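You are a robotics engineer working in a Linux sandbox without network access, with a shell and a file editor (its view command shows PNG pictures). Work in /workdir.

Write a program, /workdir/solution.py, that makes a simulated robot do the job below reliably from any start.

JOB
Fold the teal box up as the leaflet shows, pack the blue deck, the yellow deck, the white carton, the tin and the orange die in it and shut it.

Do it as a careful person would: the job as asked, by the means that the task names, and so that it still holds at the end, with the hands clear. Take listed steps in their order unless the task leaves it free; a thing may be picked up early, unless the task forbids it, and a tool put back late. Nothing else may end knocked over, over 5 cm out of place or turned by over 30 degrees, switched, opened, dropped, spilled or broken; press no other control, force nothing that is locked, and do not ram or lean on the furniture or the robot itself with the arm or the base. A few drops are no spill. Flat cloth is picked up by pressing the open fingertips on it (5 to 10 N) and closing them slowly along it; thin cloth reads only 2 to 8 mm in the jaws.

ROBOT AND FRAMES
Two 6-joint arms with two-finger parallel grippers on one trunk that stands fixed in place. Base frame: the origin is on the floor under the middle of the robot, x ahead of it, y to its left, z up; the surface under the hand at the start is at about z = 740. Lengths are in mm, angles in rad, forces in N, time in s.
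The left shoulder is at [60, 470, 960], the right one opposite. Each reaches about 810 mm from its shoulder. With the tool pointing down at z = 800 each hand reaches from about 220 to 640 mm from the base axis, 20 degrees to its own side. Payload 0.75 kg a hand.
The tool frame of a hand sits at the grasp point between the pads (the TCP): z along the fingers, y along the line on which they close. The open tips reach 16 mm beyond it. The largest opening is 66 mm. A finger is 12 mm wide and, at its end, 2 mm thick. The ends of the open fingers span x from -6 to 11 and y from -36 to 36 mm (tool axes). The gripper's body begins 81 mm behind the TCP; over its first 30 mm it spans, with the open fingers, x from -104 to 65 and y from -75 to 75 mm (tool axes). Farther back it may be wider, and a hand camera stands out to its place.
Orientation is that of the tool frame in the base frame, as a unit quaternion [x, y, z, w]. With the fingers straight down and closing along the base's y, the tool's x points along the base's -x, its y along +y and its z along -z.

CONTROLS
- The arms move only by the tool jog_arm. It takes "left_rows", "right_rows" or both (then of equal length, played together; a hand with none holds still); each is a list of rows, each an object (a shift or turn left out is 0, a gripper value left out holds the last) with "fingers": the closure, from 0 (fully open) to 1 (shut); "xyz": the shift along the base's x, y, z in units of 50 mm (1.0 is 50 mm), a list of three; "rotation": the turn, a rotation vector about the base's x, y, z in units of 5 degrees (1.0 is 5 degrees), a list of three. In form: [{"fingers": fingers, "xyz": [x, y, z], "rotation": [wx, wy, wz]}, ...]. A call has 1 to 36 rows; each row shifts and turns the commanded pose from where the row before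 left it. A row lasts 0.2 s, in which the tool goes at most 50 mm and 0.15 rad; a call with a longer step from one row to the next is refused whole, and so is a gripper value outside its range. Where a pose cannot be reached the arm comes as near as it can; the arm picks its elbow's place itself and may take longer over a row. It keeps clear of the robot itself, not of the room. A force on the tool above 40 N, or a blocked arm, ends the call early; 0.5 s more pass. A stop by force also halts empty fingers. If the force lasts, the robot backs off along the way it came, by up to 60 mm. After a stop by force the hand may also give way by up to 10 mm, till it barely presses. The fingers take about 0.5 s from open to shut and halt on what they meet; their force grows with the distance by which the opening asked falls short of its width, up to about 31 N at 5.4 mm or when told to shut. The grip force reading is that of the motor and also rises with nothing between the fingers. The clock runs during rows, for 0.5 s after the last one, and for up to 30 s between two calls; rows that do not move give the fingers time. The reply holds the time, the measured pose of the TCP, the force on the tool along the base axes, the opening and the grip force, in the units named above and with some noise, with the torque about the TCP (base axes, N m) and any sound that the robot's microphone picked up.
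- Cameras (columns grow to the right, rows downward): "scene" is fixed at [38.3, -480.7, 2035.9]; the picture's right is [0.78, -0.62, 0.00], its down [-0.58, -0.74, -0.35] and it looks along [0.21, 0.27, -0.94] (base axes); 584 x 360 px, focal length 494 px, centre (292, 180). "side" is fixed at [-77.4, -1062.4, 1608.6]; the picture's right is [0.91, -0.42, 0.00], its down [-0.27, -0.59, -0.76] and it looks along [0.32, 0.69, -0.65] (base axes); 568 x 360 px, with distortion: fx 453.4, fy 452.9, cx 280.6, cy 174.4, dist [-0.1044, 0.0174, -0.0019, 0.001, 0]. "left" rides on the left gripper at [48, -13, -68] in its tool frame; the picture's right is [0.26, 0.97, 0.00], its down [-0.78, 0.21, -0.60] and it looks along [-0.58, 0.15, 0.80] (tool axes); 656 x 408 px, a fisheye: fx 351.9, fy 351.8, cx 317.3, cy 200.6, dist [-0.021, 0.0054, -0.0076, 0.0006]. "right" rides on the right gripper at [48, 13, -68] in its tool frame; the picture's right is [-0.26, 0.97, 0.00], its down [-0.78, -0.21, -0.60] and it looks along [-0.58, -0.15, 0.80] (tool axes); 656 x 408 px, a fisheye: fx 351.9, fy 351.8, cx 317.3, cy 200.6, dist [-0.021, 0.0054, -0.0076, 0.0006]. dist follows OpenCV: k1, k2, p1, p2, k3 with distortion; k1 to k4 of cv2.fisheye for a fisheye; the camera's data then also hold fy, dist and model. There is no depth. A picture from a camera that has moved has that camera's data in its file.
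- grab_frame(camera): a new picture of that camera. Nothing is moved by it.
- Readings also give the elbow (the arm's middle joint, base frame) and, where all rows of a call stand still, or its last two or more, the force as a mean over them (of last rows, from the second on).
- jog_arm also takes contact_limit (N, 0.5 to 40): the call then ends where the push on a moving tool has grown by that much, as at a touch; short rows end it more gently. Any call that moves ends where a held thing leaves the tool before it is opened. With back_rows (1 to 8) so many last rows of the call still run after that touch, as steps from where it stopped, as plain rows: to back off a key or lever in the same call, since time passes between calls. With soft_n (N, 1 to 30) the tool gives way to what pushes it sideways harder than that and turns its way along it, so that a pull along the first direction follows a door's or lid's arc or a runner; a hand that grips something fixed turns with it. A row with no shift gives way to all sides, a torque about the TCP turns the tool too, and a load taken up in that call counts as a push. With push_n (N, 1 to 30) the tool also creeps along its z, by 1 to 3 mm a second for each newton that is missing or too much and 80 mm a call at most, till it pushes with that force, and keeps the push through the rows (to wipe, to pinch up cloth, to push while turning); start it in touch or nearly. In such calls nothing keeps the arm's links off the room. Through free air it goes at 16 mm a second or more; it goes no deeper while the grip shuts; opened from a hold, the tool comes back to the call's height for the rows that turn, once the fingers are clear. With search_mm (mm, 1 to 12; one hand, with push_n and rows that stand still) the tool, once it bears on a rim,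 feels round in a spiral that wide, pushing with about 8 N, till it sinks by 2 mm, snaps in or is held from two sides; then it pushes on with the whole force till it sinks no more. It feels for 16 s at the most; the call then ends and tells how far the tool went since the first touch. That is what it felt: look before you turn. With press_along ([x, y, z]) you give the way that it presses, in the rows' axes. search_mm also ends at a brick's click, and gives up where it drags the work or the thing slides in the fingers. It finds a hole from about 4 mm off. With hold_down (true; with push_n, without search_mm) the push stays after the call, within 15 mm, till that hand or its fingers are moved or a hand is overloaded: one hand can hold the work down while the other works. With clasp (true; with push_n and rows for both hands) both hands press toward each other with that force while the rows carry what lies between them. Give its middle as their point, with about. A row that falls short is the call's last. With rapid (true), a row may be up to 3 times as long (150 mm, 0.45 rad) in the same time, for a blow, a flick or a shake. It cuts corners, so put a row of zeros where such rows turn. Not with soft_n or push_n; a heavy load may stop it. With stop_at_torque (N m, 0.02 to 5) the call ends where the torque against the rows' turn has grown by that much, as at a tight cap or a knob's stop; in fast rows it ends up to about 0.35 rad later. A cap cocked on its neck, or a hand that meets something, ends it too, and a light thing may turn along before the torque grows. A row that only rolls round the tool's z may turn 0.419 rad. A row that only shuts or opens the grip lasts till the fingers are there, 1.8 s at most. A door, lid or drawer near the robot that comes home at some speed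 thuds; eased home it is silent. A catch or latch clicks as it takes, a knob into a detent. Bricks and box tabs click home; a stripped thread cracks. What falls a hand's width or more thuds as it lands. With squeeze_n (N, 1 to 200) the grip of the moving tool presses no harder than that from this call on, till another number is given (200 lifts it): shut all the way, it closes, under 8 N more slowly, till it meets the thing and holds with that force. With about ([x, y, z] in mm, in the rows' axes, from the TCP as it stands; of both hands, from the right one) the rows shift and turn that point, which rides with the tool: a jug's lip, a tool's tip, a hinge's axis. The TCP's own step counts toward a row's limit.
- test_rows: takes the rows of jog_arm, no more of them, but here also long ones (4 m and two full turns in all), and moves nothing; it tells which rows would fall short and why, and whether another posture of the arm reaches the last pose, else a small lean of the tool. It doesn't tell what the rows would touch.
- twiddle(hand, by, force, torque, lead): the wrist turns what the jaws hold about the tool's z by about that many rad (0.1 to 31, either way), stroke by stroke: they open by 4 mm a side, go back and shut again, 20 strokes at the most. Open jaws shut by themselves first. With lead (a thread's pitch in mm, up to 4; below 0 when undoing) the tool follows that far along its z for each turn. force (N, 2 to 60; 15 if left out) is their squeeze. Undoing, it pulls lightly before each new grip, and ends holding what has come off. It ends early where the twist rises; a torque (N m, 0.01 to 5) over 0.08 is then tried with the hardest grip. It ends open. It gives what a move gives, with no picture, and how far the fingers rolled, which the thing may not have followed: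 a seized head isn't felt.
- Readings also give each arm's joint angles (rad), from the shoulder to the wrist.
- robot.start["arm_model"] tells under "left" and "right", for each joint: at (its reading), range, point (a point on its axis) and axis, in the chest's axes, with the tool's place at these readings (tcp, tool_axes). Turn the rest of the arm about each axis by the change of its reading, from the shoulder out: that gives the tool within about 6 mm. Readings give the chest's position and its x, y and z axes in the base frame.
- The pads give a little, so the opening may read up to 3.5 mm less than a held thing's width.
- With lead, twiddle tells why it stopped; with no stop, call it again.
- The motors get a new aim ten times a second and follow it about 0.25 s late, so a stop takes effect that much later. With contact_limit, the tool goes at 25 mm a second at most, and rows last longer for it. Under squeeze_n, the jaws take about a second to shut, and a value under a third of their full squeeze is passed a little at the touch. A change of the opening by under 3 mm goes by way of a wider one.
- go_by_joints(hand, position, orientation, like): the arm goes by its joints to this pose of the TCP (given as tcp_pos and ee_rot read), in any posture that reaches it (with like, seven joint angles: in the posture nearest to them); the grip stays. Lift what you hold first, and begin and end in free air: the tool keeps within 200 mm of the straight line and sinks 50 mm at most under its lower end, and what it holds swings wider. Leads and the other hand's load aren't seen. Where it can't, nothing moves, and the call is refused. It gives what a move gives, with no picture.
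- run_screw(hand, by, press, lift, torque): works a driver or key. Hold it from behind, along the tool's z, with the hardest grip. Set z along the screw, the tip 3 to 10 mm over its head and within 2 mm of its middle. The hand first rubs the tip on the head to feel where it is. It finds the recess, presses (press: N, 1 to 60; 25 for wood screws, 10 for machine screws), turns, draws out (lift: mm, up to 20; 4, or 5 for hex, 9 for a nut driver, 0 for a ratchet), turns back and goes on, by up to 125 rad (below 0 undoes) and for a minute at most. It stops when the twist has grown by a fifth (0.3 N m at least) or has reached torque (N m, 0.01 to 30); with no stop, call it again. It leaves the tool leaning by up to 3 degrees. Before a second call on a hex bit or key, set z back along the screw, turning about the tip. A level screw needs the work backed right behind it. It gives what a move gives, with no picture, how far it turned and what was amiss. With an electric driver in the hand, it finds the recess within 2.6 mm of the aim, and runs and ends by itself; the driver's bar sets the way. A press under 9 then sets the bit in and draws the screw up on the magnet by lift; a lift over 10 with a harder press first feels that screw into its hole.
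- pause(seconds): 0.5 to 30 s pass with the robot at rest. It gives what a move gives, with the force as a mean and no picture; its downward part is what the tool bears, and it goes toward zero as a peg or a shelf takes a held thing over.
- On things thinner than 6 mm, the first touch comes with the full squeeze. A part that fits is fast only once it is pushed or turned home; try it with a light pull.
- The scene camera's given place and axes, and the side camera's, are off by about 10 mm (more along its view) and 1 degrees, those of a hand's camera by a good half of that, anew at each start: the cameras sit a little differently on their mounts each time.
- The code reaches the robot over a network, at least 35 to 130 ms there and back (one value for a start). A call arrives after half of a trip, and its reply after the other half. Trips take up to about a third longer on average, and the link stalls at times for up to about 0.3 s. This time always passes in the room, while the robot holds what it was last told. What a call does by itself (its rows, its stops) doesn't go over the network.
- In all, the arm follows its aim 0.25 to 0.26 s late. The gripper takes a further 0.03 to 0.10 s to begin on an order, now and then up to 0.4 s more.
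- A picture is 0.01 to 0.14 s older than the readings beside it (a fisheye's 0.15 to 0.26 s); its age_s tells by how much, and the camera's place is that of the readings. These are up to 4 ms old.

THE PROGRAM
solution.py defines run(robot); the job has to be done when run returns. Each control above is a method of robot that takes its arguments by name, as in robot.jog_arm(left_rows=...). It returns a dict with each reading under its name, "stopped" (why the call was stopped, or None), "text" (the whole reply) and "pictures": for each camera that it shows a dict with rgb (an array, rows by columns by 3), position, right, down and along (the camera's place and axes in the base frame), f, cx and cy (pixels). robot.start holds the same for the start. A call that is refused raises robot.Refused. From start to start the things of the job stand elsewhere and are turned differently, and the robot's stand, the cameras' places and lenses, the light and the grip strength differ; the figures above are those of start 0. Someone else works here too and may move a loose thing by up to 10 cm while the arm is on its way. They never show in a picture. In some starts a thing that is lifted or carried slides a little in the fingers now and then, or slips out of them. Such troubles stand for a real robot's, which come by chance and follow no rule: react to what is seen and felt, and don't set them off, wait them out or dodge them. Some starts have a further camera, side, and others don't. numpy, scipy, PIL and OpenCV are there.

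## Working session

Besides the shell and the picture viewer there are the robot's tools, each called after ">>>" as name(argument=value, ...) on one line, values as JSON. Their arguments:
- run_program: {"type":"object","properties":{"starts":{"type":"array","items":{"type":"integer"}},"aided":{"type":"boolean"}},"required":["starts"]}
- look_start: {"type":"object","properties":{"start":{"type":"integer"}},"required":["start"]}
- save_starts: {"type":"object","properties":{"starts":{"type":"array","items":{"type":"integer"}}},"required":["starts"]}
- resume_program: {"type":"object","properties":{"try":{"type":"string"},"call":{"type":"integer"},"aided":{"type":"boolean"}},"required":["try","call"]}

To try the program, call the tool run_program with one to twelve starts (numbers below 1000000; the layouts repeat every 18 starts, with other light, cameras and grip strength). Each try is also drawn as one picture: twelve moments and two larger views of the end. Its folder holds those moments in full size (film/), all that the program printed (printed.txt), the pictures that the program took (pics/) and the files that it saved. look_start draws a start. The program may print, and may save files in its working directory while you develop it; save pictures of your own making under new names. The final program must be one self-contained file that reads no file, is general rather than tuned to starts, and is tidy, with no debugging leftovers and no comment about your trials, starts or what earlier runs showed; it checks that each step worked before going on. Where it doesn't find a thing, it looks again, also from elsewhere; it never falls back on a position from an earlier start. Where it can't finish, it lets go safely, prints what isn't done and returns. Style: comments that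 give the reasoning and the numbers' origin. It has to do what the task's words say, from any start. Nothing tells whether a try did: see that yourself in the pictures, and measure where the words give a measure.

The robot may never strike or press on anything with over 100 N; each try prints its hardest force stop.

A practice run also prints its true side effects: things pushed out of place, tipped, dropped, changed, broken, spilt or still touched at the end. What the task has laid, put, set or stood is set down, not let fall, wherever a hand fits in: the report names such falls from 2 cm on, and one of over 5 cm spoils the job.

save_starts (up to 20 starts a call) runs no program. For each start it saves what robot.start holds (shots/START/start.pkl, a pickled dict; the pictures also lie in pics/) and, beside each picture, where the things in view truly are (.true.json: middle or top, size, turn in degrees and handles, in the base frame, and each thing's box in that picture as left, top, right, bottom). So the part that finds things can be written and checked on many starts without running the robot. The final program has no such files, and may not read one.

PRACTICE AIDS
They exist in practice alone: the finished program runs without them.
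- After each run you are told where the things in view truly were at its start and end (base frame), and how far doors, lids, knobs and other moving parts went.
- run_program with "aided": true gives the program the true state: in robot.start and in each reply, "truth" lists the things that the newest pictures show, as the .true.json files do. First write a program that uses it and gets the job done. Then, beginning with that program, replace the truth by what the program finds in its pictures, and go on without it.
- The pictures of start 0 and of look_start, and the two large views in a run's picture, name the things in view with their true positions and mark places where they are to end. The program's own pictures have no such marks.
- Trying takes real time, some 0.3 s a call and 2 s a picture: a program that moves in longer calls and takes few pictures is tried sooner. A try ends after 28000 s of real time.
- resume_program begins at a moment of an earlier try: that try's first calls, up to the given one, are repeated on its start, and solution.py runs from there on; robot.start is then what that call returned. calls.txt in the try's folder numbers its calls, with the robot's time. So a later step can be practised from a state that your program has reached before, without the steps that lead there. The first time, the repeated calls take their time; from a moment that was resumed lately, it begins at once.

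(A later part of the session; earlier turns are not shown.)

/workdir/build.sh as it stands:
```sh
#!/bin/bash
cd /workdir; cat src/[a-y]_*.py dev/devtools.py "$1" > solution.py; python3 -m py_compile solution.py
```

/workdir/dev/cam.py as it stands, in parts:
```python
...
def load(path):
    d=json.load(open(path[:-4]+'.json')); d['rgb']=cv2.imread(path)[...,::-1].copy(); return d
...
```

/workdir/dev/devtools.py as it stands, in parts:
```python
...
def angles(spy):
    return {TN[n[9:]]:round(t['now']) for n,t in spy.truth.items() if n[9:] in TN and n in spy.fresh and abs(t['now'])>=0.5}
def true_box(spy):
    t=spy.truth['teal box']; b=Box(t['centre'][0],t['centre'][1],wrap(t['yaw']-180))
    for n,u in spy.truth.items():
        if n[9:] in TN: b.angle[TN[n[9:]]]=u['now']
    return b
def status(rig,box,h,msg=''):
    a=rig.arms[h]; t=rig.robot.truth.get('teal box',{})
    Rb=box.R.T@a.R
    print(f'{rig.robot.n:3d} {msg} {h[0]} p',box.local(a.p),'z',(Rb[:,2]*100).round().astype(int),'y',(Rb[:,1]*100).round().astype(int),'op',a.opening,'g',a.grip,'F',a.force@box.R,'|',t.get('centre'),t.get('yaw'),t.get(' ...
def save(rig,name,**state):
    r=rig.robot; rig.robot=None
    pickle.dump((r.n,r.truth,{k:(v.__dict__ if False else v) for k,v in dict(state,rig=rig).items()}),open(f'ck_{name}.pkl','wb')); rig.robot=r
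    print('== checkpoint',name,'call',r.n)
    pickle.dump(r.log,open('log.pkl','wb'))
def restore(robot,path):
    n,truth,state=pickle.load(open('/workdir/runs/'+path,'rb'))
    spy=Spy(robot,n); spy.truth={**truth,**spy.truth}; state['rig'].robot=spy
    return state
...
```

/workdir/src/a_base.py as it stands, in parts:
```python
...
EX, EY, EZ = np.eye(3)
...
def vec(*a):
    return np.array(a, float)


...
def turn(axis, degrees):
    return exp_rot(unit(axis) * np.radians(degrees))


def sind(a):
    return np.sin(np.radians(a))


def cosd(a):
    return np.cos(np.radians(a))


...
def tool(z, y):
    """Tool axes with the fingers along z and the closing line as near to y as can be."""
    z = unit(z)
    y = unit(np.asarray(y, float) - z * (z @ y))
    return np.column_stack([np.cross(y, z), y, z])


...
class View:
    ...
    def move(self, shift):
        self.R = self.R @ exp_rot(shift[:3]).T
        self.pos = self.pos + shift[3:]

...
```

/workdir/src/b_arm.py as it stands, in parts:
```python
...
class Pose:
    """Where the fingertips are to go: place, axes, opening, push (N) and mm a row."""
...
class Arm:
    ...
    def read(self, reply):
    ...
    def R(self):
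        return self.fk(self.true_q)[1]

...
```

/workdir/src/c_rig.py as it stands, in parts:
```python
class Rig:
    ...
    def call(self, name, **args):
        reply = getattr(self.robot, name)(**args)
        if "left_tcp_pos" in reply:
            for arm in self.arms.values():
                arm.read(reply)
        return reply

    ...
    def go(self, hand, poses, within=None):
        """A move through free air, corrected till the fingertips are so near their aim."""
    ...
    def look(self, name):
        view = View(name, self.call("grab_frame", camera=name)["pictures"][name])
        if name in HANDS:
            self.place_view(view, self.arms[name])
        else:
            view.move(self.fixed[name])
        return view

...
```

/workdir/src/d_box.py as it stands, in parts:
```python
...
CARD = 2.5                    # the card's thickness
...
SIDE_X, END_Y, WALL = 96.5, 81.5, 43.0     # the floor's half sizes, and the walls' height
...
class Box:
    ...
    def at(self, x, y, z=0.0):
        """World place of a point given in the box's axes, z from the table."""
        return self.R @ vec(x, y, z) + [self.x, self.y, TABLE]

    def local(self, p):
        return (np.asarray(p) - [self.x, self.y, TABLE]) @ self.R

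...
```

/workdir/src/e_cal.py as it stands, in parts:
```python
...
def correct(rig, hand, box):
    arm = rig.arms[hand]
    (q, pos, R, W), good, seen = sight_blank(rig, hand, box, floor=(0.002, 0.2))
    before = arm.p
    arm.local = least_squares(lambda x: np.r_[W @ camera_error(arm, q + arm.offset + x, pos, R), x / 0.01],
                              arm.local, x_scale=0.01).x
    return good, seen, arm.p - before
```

>>> resume_program(try="006_start2", call=13, aided=true)

```text
start 2: the program ran to its end; ended at 38 s after 27 calls; force stops 0; side effects: travel box is still touched; travel box right side is still touched; picture: runs/013_start2/film.png
truly, at the start (base frame, mm): teal box middle [419.0, -180.0, 741.0], turned 177.0 degrees; blue deck middle [484.0, 151.0, 758.0], turned -87.0 degrees; teal box inside top [418.0, -182.0, 743.0], turned 177.0 degrees; yellow deck middle [483.0, 55.0, 758.0], turned -94.0 degrees; white carton middle [383.0, 56.0, 762.0], turned -85.0 degrees; tin middle [384.0, 152.0, 761.0], turned -90.0 degrees; orange die middle [293.0, 104.0, 761.0], turned -76.0 degrees; red parts board middle [388.0, 104.0, 744.0], turned -90.0 degrees; teal box right side middle [301.0, -174.0, 741.0], turned to 0.0 degrees (shut 90.0, open 0.0); teal box inner wall middle [427.0, -28.0, 741.0], turned to 0.0 degrees (shut 90.0, open 0.0); teal box right front ear middle [306.0, -69.0, 741.0], turned to -0.0 degrees (shut 90.0, open 0.0); teal box wall top middle [425.0, -52.0, 741.0], turned to -0.0 degrees (shut 90.0, open 0.0); teal box front wall middle [424.0, -77.0, 741.0], turned to -0.0 degrees (shut 90.0, open 0.0); teal box right back ear middle [295.0, -276.0, 741.0], turned to 0.0 degrees (shut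 90.0, open 0.0); teal box back wall middle [413.0, -283.0, 741.0], turned to -0.0 degrees (shut 90.0, open 0.0); teal box left side middle [537.0, -187.0, 741.0], turned to 0.0 degrees (shut 90.0, open 0.0)
truly, at the end (base frame, mm): teal box middle [421.0, -179.0, 741.0], turned 176.0 degrees; blue deck middle [484.0, 151.0, 758.0], turned -87.0 degrees; teal box inside top [421.0, -180.0, 743.0], turned 176.0 degrees; yellow deck middle [483.0, 55.0, 758.0], turned -94.0 degrees; white carton middle [383.0, 56.0, 762.0], turned -85.0 degrees; tin middle [384.0, 152.0, 761.0], turned -90.0 degrees; orange die middle [293.0, 104.0, 761.0], turned -76.0 degrees; teal box right side middle [306.0, -171.0, 752.0], turned to 28.3 degrees (shut 90.0, open 0.0); teal box right front ear middle [313.0, -66.0, 752.0], turned to 0.5 degrees (shut 90.0, open 0.0); teal box front wall middle [428.0, -76.0, 742.0], turned to 1.1 degrees (shut 90.0, open 0.0); teal box right back ear middle [300.0, -274.0, 752.0], turned to 0.4 degrees (shut 90.0, open 0.0); teal box wall top middle [429.0, -51.0, 742.0], turned to 0.0 degrees (shut 90.0, open 0.0); teal box inner wall middle [431.0, -26.0, 743.0], turned to 0.0 degrees (shut 90.0, open 0.0); teal box back wall middle [415.0, -282.0, 742.0], turned to 0.3 degrees (shut 90.0, open 0.0); teal box left side middle [539.0, -186.0, 742.0], turned to 0.0 degrees (shut 90.0, open 0.0); teal box right lid wing middle [300.0, -376.0, 742.0], turned to 0.3 degrees (shut 90.0, open 0.0)
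truly, parts that move: teal box right side turns from 90 (shut) to 0 (open) degrees: 0 at the start, 0 to 28.3 on the way, 28.3 at the end; teal box inner wall turns from 90 (shut) to 0 (open) degrees: 0 at the start, 0 to 0 on the way, 0 at the end; teal box right front ear turns from 90 (shut) to 0 (open) degrees: -0 at the start, -0 to 0.5 on the way, 0.5 at the end; teal box wall top turns from 90 (shut) to 0 (open) degrees: -0 at the start, -0 to -0 on the way, 0 at the end; teal box front wall turns from 90 (shut) to 0 (open) degrees: -0 at the start, -0 to 1.1 on the way, 1.1 at the end; teal box right back ear turns from 90 (shut) to 0 (open) degrees: 0 at the start, 0 to 0.4 on the way, 0.4 at the end; teal box back wall turns from 90 (shut) to 0 (open) degrees: -0 at the start, -0 to 0.3 on the way, 0.3 at the end; teal box left side turns from 90 (shut) to 0 (open) degrees: 0 at the start, 0 to 0.1 on the way, 0 at the end
--- 53 3 16
 15 squeeze r p [-109.8   27.6    2.6] z [   3   -2 -100] y [-100    1   -3] op 58.4 g 12.4 F [-6.5 -6.4 23.4] | [419.0, -180.0, 741.0] 177.0 0 {}
 16 t 0.8 r p [-109.9   27.6    4.1] z [  -2   -1 -100] y [-100    0    2] op 58.3 g 11.9 F [-7.  -8.8 22.1] | [419.0, -180.0, 741.0] 177.0 0 {}
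 18 t 3.8 r p [-109.2   28.2    5.9] z [  -7   -1 -100] y [-100    0    7] op 58.0 g 11.8 F [-5.5 -8.1 23. ] | [419.0, -179.0, 741.0] 177.0 0 {'side-1': 9}
 20 t 6.8 r p [-106.6   28.4    7. ] z [-12  -1 -99] y [-99   0  12] op 51.8 g 0.0 F [-4.3 -8.4 22.5] | [419.0, -179.0, 741.0] 177.0 0 {}
--- 50 3 20
 27 squeeze r p [-110.8   26.4    2. ] z [   3   -1 -100] y [-100    0   -3] op 53.7 g 9.6 F [-4.7 -6.5 23.3] | [419.0, -179.0, 741.0] 177.0 0 {}
 28 t 0.8 r p [-110.9   26.5    3.2] z [  -2   -1 -100] y [-100    0    2] op 54.1 g 9.3 F [-5.1 -6.9 21.3] | [419.0, -179.0, 741.0] 177.0 0 {}
 30 t 3.8 r p [-110.8   26.4    4.7] z [  -7   -1 -100] y [-100    0    7] op 53.6 g 9.4 F [-5.6 -7.1 21.7] | [421.0, -179.0, 741.0] 176.0 0 {'side-1': 9, 'front ear-1': 0, 'front': 1}
 32 t 6.8 r p [-110.3   26.5    6.2] z [-13  -1 -99] y [-99   0  13] op 53.5 g 9.1 F [-4.5 -5.9 21.3] | [421.0, -179.0, 741.0] 176.0 0 {'side-1': 13, 'front ear-1': 0, 'front': 1}
 34 t 9.8 r p [-109.9   26.9    7.6] z [-19   0 -98] y [-98   0  19] op 53.1 g 8.0 F [-6.5 -6.4 19. ] | [421.0, -179.0, 741.0] 176.0 0 {'side-1': 17, 'front ear-1': 0, 'front': 1}
 36 t 12.8 r p [-109.6   27.1    9.1] z [-24  -1 -97] y [-97   0  24] op 52.7 g 7.4 F [-6.4 -7.  21.6] | [421.0, -179.0, 741.0] 176.0 0 {'side-1': 21, 'front ear-1': 0, 'front': 1}
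 38 t 15.8 r p [-109.    27.3   10.3] z [-28   0 -96] y [-96   0  28] op 52.6 g 6.4 F [-6.  -7.3 21.6] | [421.0, -179.0, 741.0] 176.0 0 {'side-1': 24, 'front ear-1': 0, 'front': 1}
 40 t 18.8 r p [-108.4   27.3   12.1] z [-34   0 -94] y [-94   0  34] op 52.3 g 5.5 F [-5.8 -7.2 20.9] | [421.0, -179.0, 741.0] 176.0 0 {'side-1': 28, 'front ear-1': 0, 'front': 1}
== checkpoint up50_3 call 40
```

```bash
cd /workdir && sed -i 's/round(t\[.now.\]) for n,t in spy.truth.items() if n\[9:\] in TN and n in spy.fresh and abs(t\[.now.\])>=0.5/round(t["now"]) for n,t in spy.truth.items() if n[9:] in TN and n in spy.fresh and abs(t["now"])>=1.5/' dev/devtools.py && cat > exp/e4.py <<'EOF'

def pinch(box,s,y,xi,op,tilt,push,step=1.0,zi=CARD):
    # inner fingertip at xi on the card, outer one `op` away, raised by tilt
    I=vec(xi,0,zi); c=vec(cosd(tilt),0,sind(tilt)); z=vec(c[2],0,-c[0]); m=I+c*op/2; M=vec(s,1,1)
    return Pose(box.at(s*m[0],y,m[2]),box.R@tool(z*M,c*M*(-s)),op,(0,0,-push),step)
def run(robot):
    S=restore(robot,'013_start2/ck_up50_3.pkl'); rig,box=S['rig'],S['box']; h='right'; a=rig.arms[h]; R=box.R
    prev=pinch(box,-1,30,78.5,60,18.8,20)
    for t,op,ask in ((25,56,47),(32,54,44)):
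        P=pinch(box,-1,30,80,op,t,16,step=2); P.opening=ask; rig.move(h,[P],begin=prev,rest=0); prev=P; rig.look(h); status(rig,box,h,f't {t}')
    P=Pose(a.p+EZ*4,a.R,None,step=10); rig.move(h,[P],rest=0); P.opening=66; rig.move(h,[P],rest=0)
    P=Pose(box.at(-115,30,50),R@tool((0,0,-1),(-1,0,0))); rig.go(h,[P]); rig.look(h); status(rig,box,h,'free')
    rig.call('pause',seconds=10); rig.look(h); status(rig,box,h,'10s')
    box=true_box(rig.robot); save(rig,'free',box=box)
    T=R@tool((0,0,-1),(-1,0,0))
    rig.go(h,[Pose(box.at(-112,30,7),T)],within=1.5); status(rig,box,h,'down')
    P=pinch(box,-1,30,79,66,0,6,step=3); rig.move(h,[P]); rig.look(h); status(rig,box,h,'press')
    save(rig,'straddle',box=box)
EOF
./build.sh exp/e4.py
```

```text
(no output)
```

>>> resume_program(try="013_start2", call=40, aided=true)

```text
start 2: the program ran to its end; ended at 60 s after 14 calls; force stops 0; side effects: travel box is still touched; picture: runs/014_start2/film.png
truly, at the start (base frame, mm): teal box middle [419.0, -180.0, 741.0], turned 177.0 degrees; blue deck middle [484.0, 151.0, 758.0], turned -87.0 degrees; teal box inside top [418.0, -182.0, 743.0], turned 177.0 degrees; yellow deck middle [483.0, 55.0, 758.0], turned -94.0 degrees; white carton middle [383.0, 56.0, 762.0], turned -85.0 degrees; tin middle [384.0, 152.0, 761.0], turned -90.0 degrees; orange die middle [293.0, 104.0, 761.0], turned -76.0 degrees; red parts board middle [388.0, 104.0, 744.0], turned -90.0 degrees; teal box right side middle [301.0, -174.0, 741.0], turned to 0.0 degrees (shut 90.0, open 0.0); teal box inner wall middle [427.0, -28.0, 741.0], turned to 0.0 degrees (shut 90.0, open 0.0); teal box right front ear middle [306.0, -69.0, 741.0], turned to -0.0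 degrees (shut 90.0, open 0.0); teal box wall top middle [425.0, -52.0, 741.0], turned to -0.0 degrees (shut 90.0, open 0.0); teal box front wall middle [424.0, -77.0, 741.0], turned to -0.0 degrees (shut 90.0, open 0.0); teal box right back ear middle [295.0, -276.0, 741.0], turned to 0.0 degrees (shut 90.0, open 0.0); teal box back wall middle [413.0, -283.0, 741.0], turned to -0.0 degrees (shut 90.0, open 0.0); teal box left side middle [537.0, -187.0, 741.0], turned to 0.0 degrees (shut 90.0, open 0.0)
truly, at the end (base frame, mm): teal box middle [420.0, -178.0, 741.0], turned 177.0 degrees; blue deck middle [484.0, 151.0, 758.0], turned -87.0 degrees; teal box inside top [420.0, -179.0, 743.0], turned 177.0 degrees; yellow deck middle [483.0, 55.0, 758.0], turned -94.0 degrees; white carton middle [383.0, 56.0, 762.0], turned -85.0 degrees; tin middle [384.0, 152.0, 761.0], turned -90.0 degrees; orange die middle [293.0, 104.0, 761.0], turned -76.0 degrees; teal box right side middle [302.0, -171.0, 744.0], turned to 7.4 degrees (shut 90.0, open 0.0); teal box right front ear middle [308.0, -66.0, 744.0], turned to 0.5 degrees (shut 90.0, open 0.0); teal box front wall middle [426.0, -75.0, 742.0], turned to 0.5 degrees (shut 90.0, open 0.0); teal box right back ear middle [296.0, -273.0, 744.0], turned to 0.1 degrees (shut 90.0, open 0.0); teal box wall top middle [427.0, -50.0, 742.0], turned to -0.0 degrees (shut 90.0, open 0.0); teal box inner wall middle [428.0, -25.0, 742.0], turned to -0.0 degrees (shut 90.0, open 0.0); teal box back wall middle [414.0, -281.0, 741.0], turned to 0.0 degrees (shut 90.0, open 0.0); teal box left side middle [538.0, -185.0, 742.0], turned to 0.1 degrees (shut 90.0, open 0.0); teal box right lid wing middle [300.0, -375.0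, 742.0], turned to 0.3 degrees (shut 90.0, open 0.0)
truly, parts that move: teal box right side turns from 90 (shut) to 0 (open) degrees: 0 at the start, 0 to 25 on the way, 7.4 at the end; teal box inner wall turns from 90 (shut) to 0 (open) degrees: 0 at the start, 0 to 0 on the way, -0 at the end; teal box right front ear turns from 90 (shut) to 0 (open) degrees: -0 at the start, -0 to 0.5 on the way, 0.5 at the end; teal box wall top turns from 90 (shut) to 0 (open) degrees: -0 at the start, -0 to -0 on the way, -0 at the end; teal box front wall turns from 90 (shut) to 0 (open) degrees: -0 at the start, -0 to 0.5 on the way, 0.5 at the end; teal box right back ear turns from 90 (shut) to 0 (open) degrees: 0 at the start, 0 to 0.1 on the way, 0.1 at the end; teal box back wall turns from 90 (shut) to 0 (open) degrees: -0 at the start, -0 to 0.2 on the way, 0 at the end; teal box left side turns from 90 (shut) to 0 (open) degrees: 0 at the start, 0 to 0.1 on the way, 0.1 at the end
 42 t 25 r p [-104.3   27.6   13.5] z [-43   1 -90] y [-90  -1  43] op 45.7 g 0.0 F [-3.9 -3.9 10.8] | [419.0, -178.0, 741.0] 177.0 0 {'side-1': 7}
 44 t 32 r p [-101.5   27.9   15.3] z [-53   1 -85] y [-85  -1  53] op 43.0 g 0.1 F [-3.4 -5.8 11. ] | [419.0, -178.0, 741.0] 177.0 0 {'side-1': 7}
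 48 free r p [-116.    29.6   51.1] z [  -1    1 -100] y [-100    0    1] op 66.0 g 0.0 F [ 2.   2.8 -1.1] | [420.0, -178.0, 742.0] 177.0 0 {'side-1': 7}
 50 10s r p [-115.8   28.7   51.7] z [  -1    1 -100] y [-100    0    1] op 66.0 g 0.1 F [ 0.8  1.4 -0.8] | [420.0, -178.0, 742.0] 177.0 0 {'side-1': 7}
== checkpoint free call 50
 52 down r p [-111.6   30.1    7.2] z [   0    0 -100] y [-100    0    0] op 66.0 g 0.0 F [-1.6 -2.7  0.6] | [420.0, -178.0, 742.0] 177.0 0 {'side-1': 7}
 54 press r p [-112.    29.2    2.5] z [   0    0 -100] y [-100    0    0] op 65.7 g 0.0 F [-0.4 -0.2 13.6] | [420.0, -178.0, 741.0] 177.0 0 {'side-1': 7}
== checkpoint straddle call 54
```

```bash
cd /workdir && cat > exp/e3.py <<'EOF'

def pinch(box,s,y,xi,op,tilt,push,step=1.0,zi=CARD,lean=0):
    # inner fingertip at xi on the card, outer one `op` away, raised by tilt
    I=vec(xi,0,zi+5*abs(sind(lean))); c=vec(cosd(tilt),0,sind(tilt)); z=vec(c[2],0,-c[0]); m=I+c*op/2; M=vec(s,1,1)
    return Pose(box.at(s*m[0],y,m[2]),box.R@tool(z*M,c*M*(-s))@turn(EY,lean),op,(0,0,-push),step)
def run(robot):
    S=restore(robot,'006_start2/ck_above.pkl'); rig,box=S['rig'],S['box']; h='right'; a=rig.arms[h]; R=box.R
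    first=True
    for name,x0,ask0,ask1,drag,push,lean in (('drag',77.5,57,56,5,10,0),('close',77.5,56,48,0,8,0),('both',77.5,56,49,4,8,0),('near',86,48,45,0,10,0),('lean',77.5,56,54,0,10,15),('light',77.5,57,50,1,3,0),('drag',77.5,57,56,5,10,0)):
        op0=66 if x0<80 else 57
        if not first or x0>80:
            rig.move(h,[Pose(a.p+EZ*5,a.R,op0)])
            P=pinch(box,-1,30,x0,op0,-2.2,0,step=10,zi=12,lean=lean); rig.go(h,[P]); rig.look(h); box=true_box(rig.robot); correct(rig,h,box)
            rig.go(h,[pinch(box,-1,30,x0,op0,-2.2,0,step=10,zi=10,lean=lean)],within=1.5)
        first=False
        prev=pinch(box,-1,30,x0,op0,-2.2,push,step=3,lean=lean); rig.move(h,[prev],rest=1)
        P=pinch(box,-1,30,x0+1,op0-5,-2.2,push,step=5,lean=lean); P.opening=ask0
        rig.move(h,[P],begin=prev,rest=3); prev=P; status(rig,box,h,name); op=a.opening
        for k,t in ((.33,3),(.67,8),(1,13)):
            ask=ask0+k*(ask1-ask0); o=min(op,ask+3)
            P=pinch(box,-1,30,139.5-o-k*drag,o,t,push,step=1,lean=lean); P.opening=ask
            rig.move(h,[P],begin=prev,rest=0); prev=P
            if k==1: rig.look(h)
            status(rig,box,h,f't {t:.1f}')
            if a.grip<1: break
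        P=Pose(a.p+EZ*6,a.R,None,step=10); a.push*=0; rig.move(h,[P])
EOF
./build.sh exp/e3.py
```

```text
(no output)
```

>>> resume_program(try="006_start2", call=13, aided=true)

```text
start 2: the program ran to its end; ended at 107 s after 83 calls; force stops 0; side effects: none; picture: runs/015_start2/film.png
truly, at the start (base frame, mm): teal box middle [419.0, -180.0, 741.0], turned 177.0 degrees; blue deck middle [484.0, 151.0, 758.0], turned -87.0 degrees; teal box inside top [418.0, -182.0, 743.0], turned 177.0 degrees; yellow deck middle [483.0, 55.0, 758.0], turned -94.0 degrees; white carton middle [383.0, 56.0, 762.0], turned -85.0 degrees; tin middle [384.0, 152.0, 761.0], turned -90.0 degrees; orange die middle [293.0, 104.0, 761.0], turned -76.0 degrees; red parts board middle [388.0, 104.0, 744.0], turned -90.0 degrees; teal box right side middle [301.0, -174.0, 741.0], turned to 0.0 degrees (shut 90.0, open 0.0); teal box inner wall middle [427.0, -28.0, 741.0], turned to 0.0 degrees (shut 90.0, open 0.0); teal box right front ear middle [306.0, -69.0, 741.0], turned to -0.0 degrees (shut 90.0, open 0.0); teal box wall top middle [425.0, -52.0, 741.0], turned to -0.0 degrees (shut 90.0, open 0.0); teal box front wall middle [424.0, -77.0, 741.0], turned to -0.0 degrees (shut 90.0, open 0.0); teal box right back ear middle [295.0, -276.0, 741.0], turned to 0.0 degrees (shut 90.0, open 0.0); teal box back wall middle [413.0, -283.0, 741.0], turned to -0.0 degrees (shut 90.0, open 0.0); teal box left side middle [537.0, -187.0, 741.0], turned to 0.0 degrees (shut 90.0, open 0.0)
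truly, at the end (base frame, mm): teal box middle [415.0, -175.0, 741.0], turned 177.0 degrees; blue deck middle [484.0, 152.0, 758.0], turned -87.0 degrees; teal box inside top [415.0, -177.0, 743.0], turned 177.0 degrees; yellow deck middle [483.0, 56.0, 758.0], turned -94.0 degrees; white carton middle [383.0, 56.0, 762.0], turned -85.0 degrees; tin middle [384.0, 152.0, 761.0], turned -90.0 degrees; orange die middle [293.0, 105.0, 761.0], turned -76.0 degrees; teal box right side middle [298.0, -168.0, 743.0], turned to 4.7 degrees (shut 90.0, open 0.0); teal box right front ear middle [304.0, -63.0, 744.0], turned to 0.6 degrees (shut 90.0, open 0.0); teal box front wall middle [422.0, -72.0, 742.0], turned to 0.1 degrees (shut 90.0, open 0.0); teal box wall top middle [423.0, -47.0, 742.0], turned to 0.0 degrees (shut 90.0, open 0.0); teal box right back ear middle [292.0, -270.0, 743.0], turned to 0.1 degrees (shut 90.0, open 0.0); teal box inner wall middle [425.0, -23.0, 742.0], turned to 0.0 degrees (shut 90.0, open 0.0); teal box back wall middle [409.0, -278.0, 741.0], turned to 0.0 degrees (shut 90.0, open 0.0); teal box left side middle [533.0, -182.0, 742.0], turned to 0.0 degrees (shut 90.0, open 0.0); teal box left front ear middle [540.0, -77.0, 742.0], turned to 0.1 degrees (shut 90.0, open 0.0)
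truly, parts that move: teal box right side turns from 90 (shut) to 0 (open) degrees: 0 at the start, 0 to 22.2 on the way, 4.7 at the end; teal box inner wall turns from 90 (shut) to 0 (open) degrees: 0 at the start, 0 to 0 on the way, 0 at the end; teal box right front ear turns from 90 (shut) to 0 (open) degrees: -0 at the start, -0 to 0.7 on the way, 0.6 at the end; teal box wall top turns from 90 (shut) to 0 (open) degrees: -0 at the start, -0 to -0 on the way, 0 at the end; teal box front wall turns from 90 (shut) to 0 (open) degrees: -0 at the start, -0 to 0.3 on the way, 0.1 at the end; teal box right back ear turns from 90 (shut) to 0 (open) degrees: 0 at the start, 0 to 0.1 on the way, 0.1 at the end; teal box back wall turns from 90 (shut) to 0 (open) degrees: -0 at the start, -0 to 0.2 on the way, 0 at the end; teal box left side turns from 90 (shut) to 0 (open) degrees: 0 at the start, 0 to 0 on the way, 0 at the end
100] y [-100    0   -4] op 60.7 g 12.3 F [-7.1 -6.4 15.7] | [419.0, -177.0, 741.0] 177.0 0 {}
 42 t 3.0 r p [-110.5   29.7    5. ] z [  -6    0 -100] y [-100    0    6] op 55.2 g 4.1 F [-5.1 -5.3 12.8] | [419.0, -177.0, 741.0] 177.0 0 {}
 43 t 8.0 r p [-109.    30.1    7.1] z [-14   1 -99] y [-99  -1  14] op 50.5 g 0.1 F [-2.9 -3.3  9.1] | [419.0, -177.0, 741.0] 177.0 0 {}
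 52 near r p [-114.7   28.2    2.8] z [   3   -1 -100] y [-100    0   -3] op 50.7 g 6.3 F [-5.3 -5.5 15.4] | [419.0, -176.0, 741.0] 177.0 0 {}
 53 t 3.0 r p [-114.9   28.2    5.3] z [  -6   -1 -100] y [-100    0    6] op 50.4 g 6.5 F [-5.2 -7.2 15.2] | [419.0, -176.0, 741.0] 177.0 0 {}
 54 t 8.0 r p [-114.5   28.4    7.5] z [-14  -1 -99] y [-99   0  14] op 50.1 g 8.9 F [-4.7 -6.3 15.2] | [419.0, -176.0, 741.0] 177.0 0 {}
 56 t 13.0 r p [-112.    29.3    9.1] z [-23   1 -97] y [-97   0  23] op 44.1 g 0.1 F [-2.5 -4.7 11. ] | [418.0, -175.0, 741.0] 177.0 0 {}
 67 lean r p [-110.4   28.3    2.2] z [  4 -27 -96] y [-100    0   -4] op 59.6 g 9.7 F [-4.9 -5.1 11.6] | [418.0, -175.0, 741.0] 177.0 0 {}
 68 t 3.0 r p [-110.7   28.4    5. ] z [ -5 -27 -96] y [-100    0    5] op 58.8 g 8.6 F [-4.  -5.5 11.6] | [418.0, -175.0, 741.0] 177.0 0 {}
 69 t 8.0 r p [-110.1   28.4    7.4] z [-13 -27 -95] y [-99   0  14] op 58.8 g 7.2 F [-3.5 -5.6 11.1] | [418.0, -175.0, 741.0] 177.0 0 {}
 71 t 13.0 r p [-107.9   28.5    9.6] z [-22 -26 -94] y [-97   0  22] op 53.5 g 0.1 F [-3.2 -4.5  8.7] | [417.0, -175.0, 741.0] 177.0 0 {}
 81 light r p [-110.8   28.3    3.1] z [   3    0 -100] y [-100    0   -3] op 59.6 g 6.1 F [-3.9 -3.   8.4] | [417.0, -175.0, 741.0] 177.0 0 {}
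 82 t 3.0 r p [-110.7   28.5    5.7] z [  -5    0 -100] y [-100    0    5] op 58.8 g 9.5 F [-4.1 -5.1  8.7] | [417.0, -175.0, 741.0] 177.0 0 {}
 83 t 8.0 r p [-109.3   29.     8. ] z [-14   1 -99] y [-99   0  14] op 52.2 g 0.1 F [-1.6 -4.8  7.9] | [417.0, -175.0, 741.0] 177.0 0 {}
 91 drag r p [-110.    29.3    4.5] z [   3    0 -100] y [-100    0   -3] op 60.9 g 9.9 F [-6.8 -6.  19. ] | [417.0, -175.0, 741.0] 177.0 0 {}
 92 t 3.0 r p [-110.4   29.5    7.6] z [  -6    0 -100] y [-100    0    6] op 60.6 g 9.4 F [-6.5 -8.2 21.1] | [417.0, -175.0, 741.0] 177.0 0 {}
 93 t 8.0 r p [-109.8   29.9   10.5] z [-15   0 -99] y [-99   0  15] op 59.9 g 8.4 F [-7.5 -6.4 18.3] | [417.0, -175.0, 741.0] 177.0 0 {}
 95 t 13.0 r p [-109.    30.    13.5] z [-24   0 -97] y [-97   0  24] op 59.2 g 6.4 F [-9.  -8.5 20.3] | [415.0, -175.0, 741.0] 177.0 0 {'side-1': 22}
```

```bash
cd /workdir && head -12 $(ls -d runs/* | tail -1)/printed.txt
```

```text
 15 drag r p [-110.    28.3    2.6] z [   3   -1 -100] y [-100    1   -3] op 59.6 g 5.8 F [-5.4 -5.9 18.3] | [419.0, -180.0, 741.0] 177.0 0 {}
 16 t 3.0 r p [-109.4   29.2    5.4] z [  -6   -1 -100] y [-100    0    6] op 59.3 g 5.0 F [-6.7 -7.3 15.9] | [419.0, -180.0, 741.0] 177.0 0 {}
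 17 t 8.0 r p [-105.8   30.6    7.9] z [-14  -1 -99] y [-99   0  14] op 55.1 g 0.0 F [-3.1 -4.6 12.4] | [419.0, -180.0, 741.0] 177.0 0 {}
 30 close r p [-110.    27.8    1.5] z [   3   -1 -100] y [-100    0   -3] op 60.2 g 10.2 F [-4.2 -4.8 15.8] | [420.0, -178.0, 741.0] 177.0 0 {}
 31 t 3.0 r p [-110.5   27.9    4.1] z [  -5    0 -100] y [-100    0    5] op 58.9 g 11.3 F [-3.1 -5.1 12.1] | [420.0, -178.0, 741.0] 177.0 0 {}
 32 t 8.0 r p [-109.3   28.8    6.2] z [-14   1 -99] y [-99   0  14] op 50.2 g 0.1 F [-2.  -4.2  9.4] | [420.0, -178.0, 741.0] 177.0 0 {}
 41 both r p [-110.    29.1    2.3] z [   4   -1 -100] y [-100    0   -4] op 60.7 g 12.3 F [-7.1 -6.4 15.7] | [419.0, -177.0, 741.0] 177.0 0 {}
 42 t 3.0 r p [-110.5   29.7    5. ] z [  -6    0 -100] y [-100    0    6] op 55.2 g 4.1 F [-5.1 -5.3 12.8] | [419.0, -177.0, 741.0] 177.0 0 {}
 43 t 8.0 r p [-109.    30.1    7.1] z [-14   1 -99] y [-99  -1  14] op 50.5 g 0.1 F [-2.9 -3.3  9.1] | [419.0, -177.0, 741.0] 177.0 0 {}
 52 near r p [-114.7   28.2    2.8] z [   3   -1 -100] y [-100    0   -3] op 50.7 g 6.3 F [-5.3 -5.5 15.4] | [419.0, -176.0, 741.0] 177.0 0 {}
 53 t 3.0 r p [-114.9   28.2    5.3] z [  -6   -1 -100] y [-100    0    6] op 50.4 g 6.5 F [-5.2 -7.2 15.2] | [419.0, -176.0, 741.0] 177.0 0 {}
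 54 t 8.0 r p [-114.5   28.4    7.5] z [-14  -1 -99] y [-99   0  14] op 50.1 g 8.9 F [-4.7 -6.3 15.2] | [419.0, -176.0, 741.0] 177.0 0 {}
```

```bash
cd /workdir && cat > /tmp/an.py <<'EOF'
import pickle,numpy as np,sys
from scipy.spatial.transform import Rotation as Rot
np.set_printoptions(suppress=True,precision=2,linewidth=200)
for run in sys.argv[1:]:
    L=pickle.load(open(f'/workdir/runs/{run}/log.pkl','rb')); last=None; print(run)
    for n,name,k,r in L:
        if 'right_tcp_pos' in r: last=r
        if name=='grab_frame' and 'truth' in r:
            t={x['name']:x for x in r['truth']}
            R=Rot.from_quat(last['right_ee_rot']).as_matrix(); p=np.array(last['right_tcp_pos']); op=last['right_opening']
            o=p+R@[4,op/2,16]; i=p+R@[4,-op/2,16]; th=t['teal box right side']['now']
            print(n,last['time'],'th',th,'edge %.2f'%(43*np.sin(np.radians(th))),'outer',o,'inner',i,'e %.2f'%(o[2]-i[2]-43*np.sin(np.radians(th))),'op',op,'g',last['right_grasp_force'],'T',last['right_ft_torque'])
EOF
python3 /tmp/an.py 009_start2 013_start2
```

```text
009_start2
16 20.7 th 0.0 edge 0.00 outer [ 280.7  -147.2   741.18] inner [ 342.38 -147.36  742.93] e -1.75 op 61.7 g 0.1 T [-0.16, -0.56, -0.2]
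18 21.7 th 0.0 edge 0.00 outer [ 281.78 -146.78  741.05] inner [ 342.15 -146.94  742.84] e -1.79 op 60.4 g 6.9 T [-0.22, -0.31, -0.23]
20 23.0 th 1.2 edge 0.90 outer [ 281.92 -146.65  742.  ] inner [ 342.32 -146.73  742.85] e -1.75 op 60.4 g 6.9 T [-0.14, -0.6, -0.17]
22 24.0 th 3.1 edge 2.33 outer [ 282.03 -146.74  743.61] inner [ 342.43 -146.91  743.01] e -1.73 op 60.4 g 7.0 T [-0.2, -0.56, -0.13]
24 25.3 th 5.0 edge 3.75 outer [ 282.56 -146.47  744.93] inner [ 342.43 -146.64  743.06] e -1.88 op 59.9 g 6.9 T [-0.22, -0.62, -0.13]
26 26.5 th 7.3 edge 5.46 outer [ 283.01 -146.05  746.44] inner [ 342.71 -146.21  742.98] e -2.00 op 59.8 g 6.7 T [-0.22, -0.63, -0.28]
28 28.0 th 0.2 edge 0.15 outer [ 286.28 -145.89  749.21] inner [ 342.86 -146.03  743.11] e 5.96 op 56.9 g 0.0 T [-0.14, -0.39, -0.1]
30 29.6 th 0.2 edge 0.15 outer [ 287.04 -145.9   753.36] inner [ 342.83 -145.72  743.22] e 9.99 op 56.7 g 0.0 T [-0.18, -0.35, -0.15]
32 31.4 th 0.2 edge 0.15 outer [ 289.51 -145.82  757.96] inner [ 342.66 -145.46  743.44] e 14.37 op 55.1 g 0.0 T [-0.18, -0.3, -0.13]
34 34.2 th 0.2 edge 0.15 outer [ 293.13 -145.73  763.81] inner [ 342.23 -145.    743.87] e 19.79 op 53.0 g 0.1 T [-0.15, -0.12, -0.06]
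36 36.4 th 0.2 edge 0.15 outer [ 299.35 -145.21  768.96] inner [ 342.65 -144.08  743.99] e 24.82 op 50.0 g 0.2 T [-0.17, -0.18, -0.09]
013_start2
18 21.8 th 8.6 edge 6.43 outer [ 282.88 -147.12  747.53] inner [ 340.71 -147.21  743.19] e -2.09 op 58.0 g 11.8 T [-0.27, -0.75, -0.18]
20 23.1 th 0.0 edge 0.00 outer [ 288.77 -147.02  749.81] inner [ 340.15 -147.09  743.23] e 6.58 op 51.8 g 0.0 T [-0.17, -0.61, -0.2]
23 25.3 th 0.1 edge 0.08 outer [ 277.41 -142.7   747.88] inner [ 343.38 -142.7   749.93] e -2.13 op 66.0 g 0.1 T [-0.01, 0.05, 0.03]
24 25.3 th 0.1 edge 0.08 outer [ 277.41 -142.7   747.88] inner [ 343.38 -142.7   749.93] e -2.13 op 66.0 g 0.1 T [-0.01, 0.05, 0.03]
30 31.6 th 9.0 edge 6.73 outer [ 284.41 -148.66  747.02] inner [ 337.87 -148.44  743.08] e -2.79 op 53.6 g 9.4 T [-0.2, -0.75, -0.15]
32 32.9 th 13.1 edge 9.75 outer [ 285.12 -148.52  750.01] inner [ 338.16 -148.29  743.06] e -2.80 op 53.5 g 9.1 T [-0.16, -0.71, -0.14]
34 34.1 th 17.0 edge 12.57 outer [ 285.97 -148.22  752.83] inner [ 338.16 -147.88  743.04] e -2.78 op 53.1 g 8.0 T [-0.18, -0.73, -0.17]
36 35.5 th 20.7 edge 15.20 outer [ 286.85 -148.03  755.59] inner [ 338.08 -147.67  743.23] e -2.84 op 52.7 g 7.4 T [-0.2, -0.66, -0.16]
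38 36.7 th 24.2 edge 17.63 outer [ 287.77 -147.8   757.98] inner [ 338.24 -147.44  743.17] e -2.82 op 52.6 g 6.4 T [-0.23, -0.63, -0.26]
40 37.9 th 28.2 edge 20.32 outer [ 289.02 -147.85  761.02] inner [ 338.33 -147.33  743.6 ] e -2.91 op 52.3 g 5.5 T [-0.35, -0.55, -0.3]
```

```bash
cd /workdir && cat > exp/e3.py <<'EOF'

def pinch(box,s,y,xi,op,tilt,push,step=1.0,dz=0,lean=0,ask=None):
    # inner fingertip at xi, outer one `op` away, raised by tilt; the lower one touches
    zi=max(CARD,-op*sind(tilt))+dz
    I=vec(xi,0,zi+5*abs(sind(lean))); c=vec(cosd(tilt),0,sind(tilt)); z=vec(c[2],0,-c[0]); m=I+c*op/2; M=vec(s,1,1)
    return Pose(box.at(s*m[0],y,m[2]),box.R@tool(z*M,c*M*(-s))@turn(EY,lean),op if ask is None else ask,(0,0,-push),step)
def ee(rig,box,h):
    a=rig.arms[h]; th=rig.robot.truth['teal box right side']['now']
    return 'th %.1f e %.2f'%(th,a.opening*a.R[2,1]-43*sind(th))
def run(robot):
    S=restore(robot,'006_start2/ck_above.pkl'); rig,box=S['rig'],S['box']; h='right'; a=rig.arms[h]; R=box.R
    first=True
    for name,t0,push,lean,ask in (('A',-5,8,0,51),('A',-5,8,0,51),('B',-4,14,0,51),('C',-5,5,0,52),('D',-5,8,25,51),('E',-3,14,0,53)):
        if not first:
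            rig.move(h,[Pose(a.p+EZ*5,a.R,66)])
            P=pinch(box,-1,30,77.5,66,t0,0,step=10,dz=10,lean=lean); rig.go(h,[P]); rig.look(h); box=true_box(rig.robot); correct(rig,h,box)
            rig.go(h,[pinch(box,-1,30,77.5,66,t0,0,step=10,dz=7,lean=lean)],within=1.5)
        first=False
        prev=pinch(box,-1,30,77.5,66,t0,push,step=3,lean=lean); rig.move(h,[prev],rest=1)
        P=pinch(box,-1,30,78,60,t0,push,step=5,lean=lean)
        rig.move(h,[P],begin=prev,rest=2); prev=P; status(rig,box,h,name)
        P=pinch(box,-1,30,82,55,-1,push,step=.5,lean=lean,ask=ask)
        rig.move(h,[P],begin=prev,rest=0); prev=P; status(rig,box,h,name)
        for t in (4,11.5):
            P=pinch(box,-1,30,81,55,t,push,step=1,lean=lean,ask=ask)
            rig.move(h,[P],begin=prev,rest=0); prev=P
            rig.look(h)
            status(rig,box,h,f't {t:.1f} '+ee(rig,box,h))
            if a.grip<1: break
        P=Pose(a.p+EZ*6,a.R,None,step=10); a.push*=0; rig.move(h,[P])
EOF
python3 - <<'EOF'
import re
s=open('/workdir/dev/devtools.py').read()
s=s.replace("""print(f'{rig.robot.n:3d} {msg} {h[0]} p',box.local(a.p),'z',(Rb[:,2]*100).round().astype(int),'y',(Rb[:,1]*100).round().astype(int),'op',a.opening,'g',a.grip,'F',a.force@box.R,'|',t.get('centre'),t.get('yaw'),t.get('tilt'),angles(rig.robot))""",
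"""I=lambda v:','.join('%d'%round(x) for x in v)
    print(f'{rig.robot.n} {msg} {h[0]} p',','.join('%.1f'%x for x in box.local(a.p)),'z',I(Rb[:,2]*100),'y',I(Rb[:,1]*100),'op',a.opening,'g',a.grip,'F',I(a.force@box.R),*(('|',I(t.get('centre')),t.get('yaw'),t.get('tilt'),str(angles(rig.robot)).replace("'",'').replace(': ','=')) if rig.robot.log and rig.robot.log[-1][1]=='grab_frame' else ()))""")
open('/workdir/dev/devtools.py','w').write(s)
EOF
./build.sh exp/e3.py
```

```text
(no output)
```

>>> resume_program(try="006_start2", call=13, aided=true)

```text
start 2: the program ran to its end; ended at 94 s after 75 calls; force stops 0; side effects: none; picture: runs/016_start2/film.png
truly, at the start (base frame, mm): teal box middle [419.0, -180.0, 741.0], turned 177.0 degrees; blue deck middle [484.0, 151.0, 758.0], turned -87.0 degrees; teal box inside top [418.0, -182.0, 743.0], turned 177.0 degrees; yellow deck middle [483.0, 55.0, 758.0], turned -94.0 degrees; white carton middle [383.0, 56.0, 762.0], turned -85.0 degrees; tin middle [384.0, 152.0, 761.0], turned -90.0 degrees; orange die middle [293.0, 104.0, 761.0], turned -76.0 degrees; red parts board middle [388.0, 104.0, 744.0], turned -90.0 degrees; teal box right side middle [301.0, -174.0, 741.0], turned to 0.0 degrees (shut 90.0, open 0.0); teal box inner wall middle [427.0, -28.0, 741.0], turned to 0.0 degrees (shut 90.0, open 0.0); teal box right front ear middle [306.0, -69.0, 741.0], turned to -0.0 degrees (shut 90.0, open 0.0); teal box wall top middle [425.0, -52.0, 741.0], turned to -0.0 degrees (shut 90.0, open 0.0); teal box front wall middle [424.0, -77.0, 741.0], turned to -0.0 degrees (shut 90.0, open 0.0); teal box right back ear middle [295.0, -276.0, 741.0], turned to 0.0 degrees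 (shut 90.0, open 0.0); teal box back wall middle [413.0, -283.0, 741.0], turned to -0.0 degrees (shut 90.0, open 0.0); teal box left side middle [537.0, -187.0, 741.0], turned to 0.0 degrees (shut 90.0, open 0.0)
truly, at the end (base frame, mm): teal box middle [429.0, -177.0, 741.0], turned 176.0 degrees; blue deck middle [484.0, 151.0, 758.0], turned -87.0 degrees; teal box inside top [429.0, -179.0, 743.0], turned 176.0 degrees; yellow deck middle [483.0, 55.0, 758.0], turned -94.0 degrees; white carton middle [383.0, 56.0, 762.0], turned -85.0 degrees; tin middle [384.0, 152.0, 761.0], turned -90.0 degrees; orange die middle [293.0, 104.0, 761.0], turned -76.0 degrees; teal box right side middle [311.0, -168.0, 744.0], turned to 6.3 degrees (shut 90.0, open 0.0); teal box right front ear middle [319.0, -63.0, 744.0], turned to 0.0 degrees (shut 90.0, open 0.0); teal box front wall middle [437.0, -74.0, 742.0], turned to 0.2 degrees (shut 90.0, open 0.0); teal box right back ear middle [304.0, -271.0, 744.0], turned to 0.1 degrees (shut 90.0, open 0.0); teal box wall top middle [439.0, -50.0, 742.0], turned to -0.0 degrees (shut 90.0, open 0.0); teal box inner wall middle [441.0, -25.0, 742.0], turned to -0.0 degrees (shut 90.0, open 0.0); teal box back wall middle [421.0, -280.0, 742.0], turned to 0.0 degrees (shut 90.0, open 0.0); teal box left side middle [547.0, -187.0, 742.0], turned to 0.0 degrees (shut 90.0, open 0.0); teal box left front ear middle [555.0, -81.0, 742.0], turned to 0.2 degrees (shut 90.0, open 0.0)
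truly, parts that move: teal box right side turns from 90 (shut) to 0 (open) degrees: 0 at the start, 0 to 25.2 on the way, 6.3 at the end; teal box inner wall turns from 90 (shut) to 0 (open) degrees: 0 at the start, 0 to 0 on the way, -0 at the end; teal box right front ear turns from 90 (shut) to 0 (open) degrees: -0 at the start, -0 to -0 on the way, 0 at the end; teal box wall top turns from 90 (shut) to 0 (open) degrees: -0 at the start, -0 to -0 on the way, -0 at the end; teal box front wall turns from 90 (shut) to 0 (open) degrees: -0 at the start, -0 to 0.3 on the way, 0.2 at the end; teal box right back ear turns from 90 (shut) to 0 (open) degrees: 0 at the start, 0 to 0.1 on the way, 0.1 at the end; teal box back wall turns from 90 (shut) to 0 (open) degrees: -0 at the start, -0 to 0.1 on the way, 0 at the end; teal box left side turns from 90 (shut) to 0 (open) degrees: 0 at the start, 0 to 0 on the way, 0 at the end
15 A r p -113.5,28.6,3.3 z 8,-2,-100 y -100,-1,-8 op 60.9 g 2.4 F -8,-7,18
16 A r p -110.2,31.5,3.3 z 2,-1,-100 y -100,0,-2 op 52.6 g 3.8 F -6,-6,15
18 t 4.0 th 0.0 e 3.62 r p -109.2,31.7,5.7 z -7,0,-100 y -100,0,7 op 50.4 g 0.1 F -5,-4,14 | 421,-178,741 176.0 0 {}
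29 A r p -113.9,29.2,2.1 z 7,-1,-100 y -100,-1,-7 op 61.0 g 2.3 F -7,-5,12
30 A r p -110.9,30.6,2.5 z 1,0,-100 y -100,0,-1 op 51.6 g 1.0 F -4,-4,9
32 t 4.0 th 0.0 e 3.75 r p -110.5,30.6,4.8 z -7,0,-100 y -100,-1,7 op 50.7 g 0.1 F -4,-6,10 | 423,-178,741 176.0 0 {}
41 B r p -114.5,29.5,1.9 z 6,-2,-100 y -100,0,-6 op 61.0 g 2.6 F -8,-6,23
42 B r p -112.1,30.3,2.6 z 1,-1,-100 y -100,-1,-1 op 57.8 g 14.6 F -5,-4,16
44 t 4.0 th 10.0 e -2.75 r p -111.5,30.4,5.6 z -8,-1,-100 y -100,-1,8 op 57.3 g 14.4 F -6,-7,20 | 421,-177,741 176.0 0 {side-1=10}
46 t 11.5 th 19.8 e -2.90 r p -110.9,30.7,9.1 z -21,0,-98 y -98,-1,21 op 56.5 g 13.2 F -7,-7,18 | 422,-177,741 176.0 0 {side-1=20}
55 C r p -107.4,26.9,-0.4 z 8,-1,-100 y -100,1,-8 op 60.2 g 0.1 F -1,-3,1
56 C r p -109.3,30.0,-0.3 z 1,0,-100 y -100,0,-1 op 52.2 g 0.1 F -2,-3,3
58 t 4.0 th 3.5 e 1.19 r p -109.0,29.7,2.1 z -7,-1,-100 y -100,0,7 op 52.2 g 0.0 F -2,-4,2 | 425,-178,741 176.0 0 {side-1=4}
69 D r p -113.7,29.5,5.1 z 7,-43,-90 y -100,-1,-8 op 60.6 g 1.7 F -6,-6,16
70 D r p -112.6,30.4,5.2 z 1,-43,-90 y -100,0,-1 op 51.9 g 3.0 F -4,-3,13
72 t 4.0 th 10.8 e -4.34 r p -112.2,30.2,7.4 z -7,-42,-90 y -100,0,7 op 51.4 g 1.9 F -5,-6,11 | 426,-177,741 176.0 0 {side-1=11}
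74 t 11.5 th 4.7 e 6.37 r p -110.6,30.4,10.5 z -18,-42,-89 y -98,0,20 op 49.6 g 0.0 F -4,-4,10 | 426,-177,741 176.0 0 {side-1=5}
82 E r p -110.8,29.3,-0.1 z 5,-1,-100 y -100,0,-5 op 61.3 g 3.0 F -7,-4,16
83 E r p -111.1,29.5,1.1 z 1,-1,-100 y -100,0,-1 op 56.8 g 10.1 F -3,-5,17
85 t 4.0 th 15.2 e -6.91 r p -110.7,29.4,3.5 z -8,-1,-100 y -100,0,8 op 56.6 g 9.3 F -5,-5,16 | 426,-177,741 176.0 0 {side-1=15}
87 t 11.5 th 25.2 e -6.97 r p -109.2,29.3,7.0 z -20,0,-98 y -98,0,20 op 55.7 g 6.8 F -5,-5,14 | 426,-177,741 176.0 0 {side-1=25}
```

```bash
cd /workdir && cat > exp/e4.py <<'EOF'

def pinch(box,s,y,xi,op,tilt,push,step=1.0,dz=0,lean=0,ask=None):
    zi=max(CARD,-op*sind(tilt))+dz
    I=vec(xi,0,zi+5*abs(sind(lean))); c=vec(cosd(tilt),0,sind(tilt)); z=vec(c[2],0,-c[0]); m=I+c*op/2; M=vec(s,1,1)
    return Pose(box.at(s*m[0],y,m[2]),box.R@tool(z*M,c*M*(-s))@turn(EY,lean),op if ask is None else ask,(0,0,-push),step)
def held(box,s,y,th,r=6,op=0,step=5):
    w=vec(cosd(th),0,sind(th)); M=vec(s,1,1); m=vec(SIDE_X,0,CARD/2)+r*w
    return Pose(box.at(s*m[0],y,m[2]),box.R@tool(-w*M,vec(-w[2],0,w[0])*M*s),op,step=step)
def run(robot):
    S=restore(robot,'014_start2/ck_straddle.pkl'); rig,box=S['rig'],S['box']; h='right'; a=rig.arms[h]; R=box.R
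    prev=pinch(box,-1,30,79,66,0,6); P=pinch(box,-1,30,79,60,0,12,ask=55,step=5); rig.move(h,[P],begin=prev,rest=2); prev=P; status(rig,box,h,'sq')
    for th in (20,35,50,62):
        d=vec(17+43*cosd(th),43*sind(th)-1.25); n=np.linalg.norm(d); op=np.sqrt(n*n-5**2); t=np.degrees(np.arctan2(d[1],d[0])-np.arcsin(5/n))
        P=pinch(box,-1,30,79,op,t,12,ask=op-4,step=2); rig.move(h,[P],begin=prev,rest=0); prev=P; rig.look(h); status(rig,box,h,f'th {th}')
    Ps=[pinch(box,-1,30,79,62,t-4,8,step=5),pinch(box,-1,30,80,62,3,8,step=5)]; rig.move(h,Ps,begin=prev,rest=1); prev=Ps[-1]; rig.look(h); status(rig,box,h,'back')
    save(rig,'back',box=box)
    for xi,op,t in ((82,46,5),(84,36,12),(88,20,12),(93,4,3)):
        P=pinch(box,-1,30,xi,op,t,4,step=3); rig.move(h,[P],begin=prev,rest=1); prev=P; rig.look(h); status(rig,box,h,f'close {op}')
    rig.move(h,[held(box,-1,30,90)],rest=2); rig.look(h); status(rig,box,h,'held')
    save(rig,'held',box=box)
    for th,wait in ((90,0),(110,0),(110,10),(130,0)):
        rig.move(h,[held(box,-1,30,th,r=8)],rest=2)
        if wait: rig.call('pause',seconds=wait)
        rig.look(h); status(rig,box,h,f'held {th} {wait}')
        rig.move(h,[held(box,-1,30,90,r=8,op=3),held(box,-1,30,90,r=8,op=60)],rest=3); rig.look(h); status(rig,box,h,'   free')
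        rig.move(h,[held(box,-1,30,90,r=8,op=30),held(box,-1,30,90,r=8,op=10),held(box,-1,30,90,r=8,op=0)],rest=2)
EOF
./build.sh exp/e4.py
```

```text
(no output)
```

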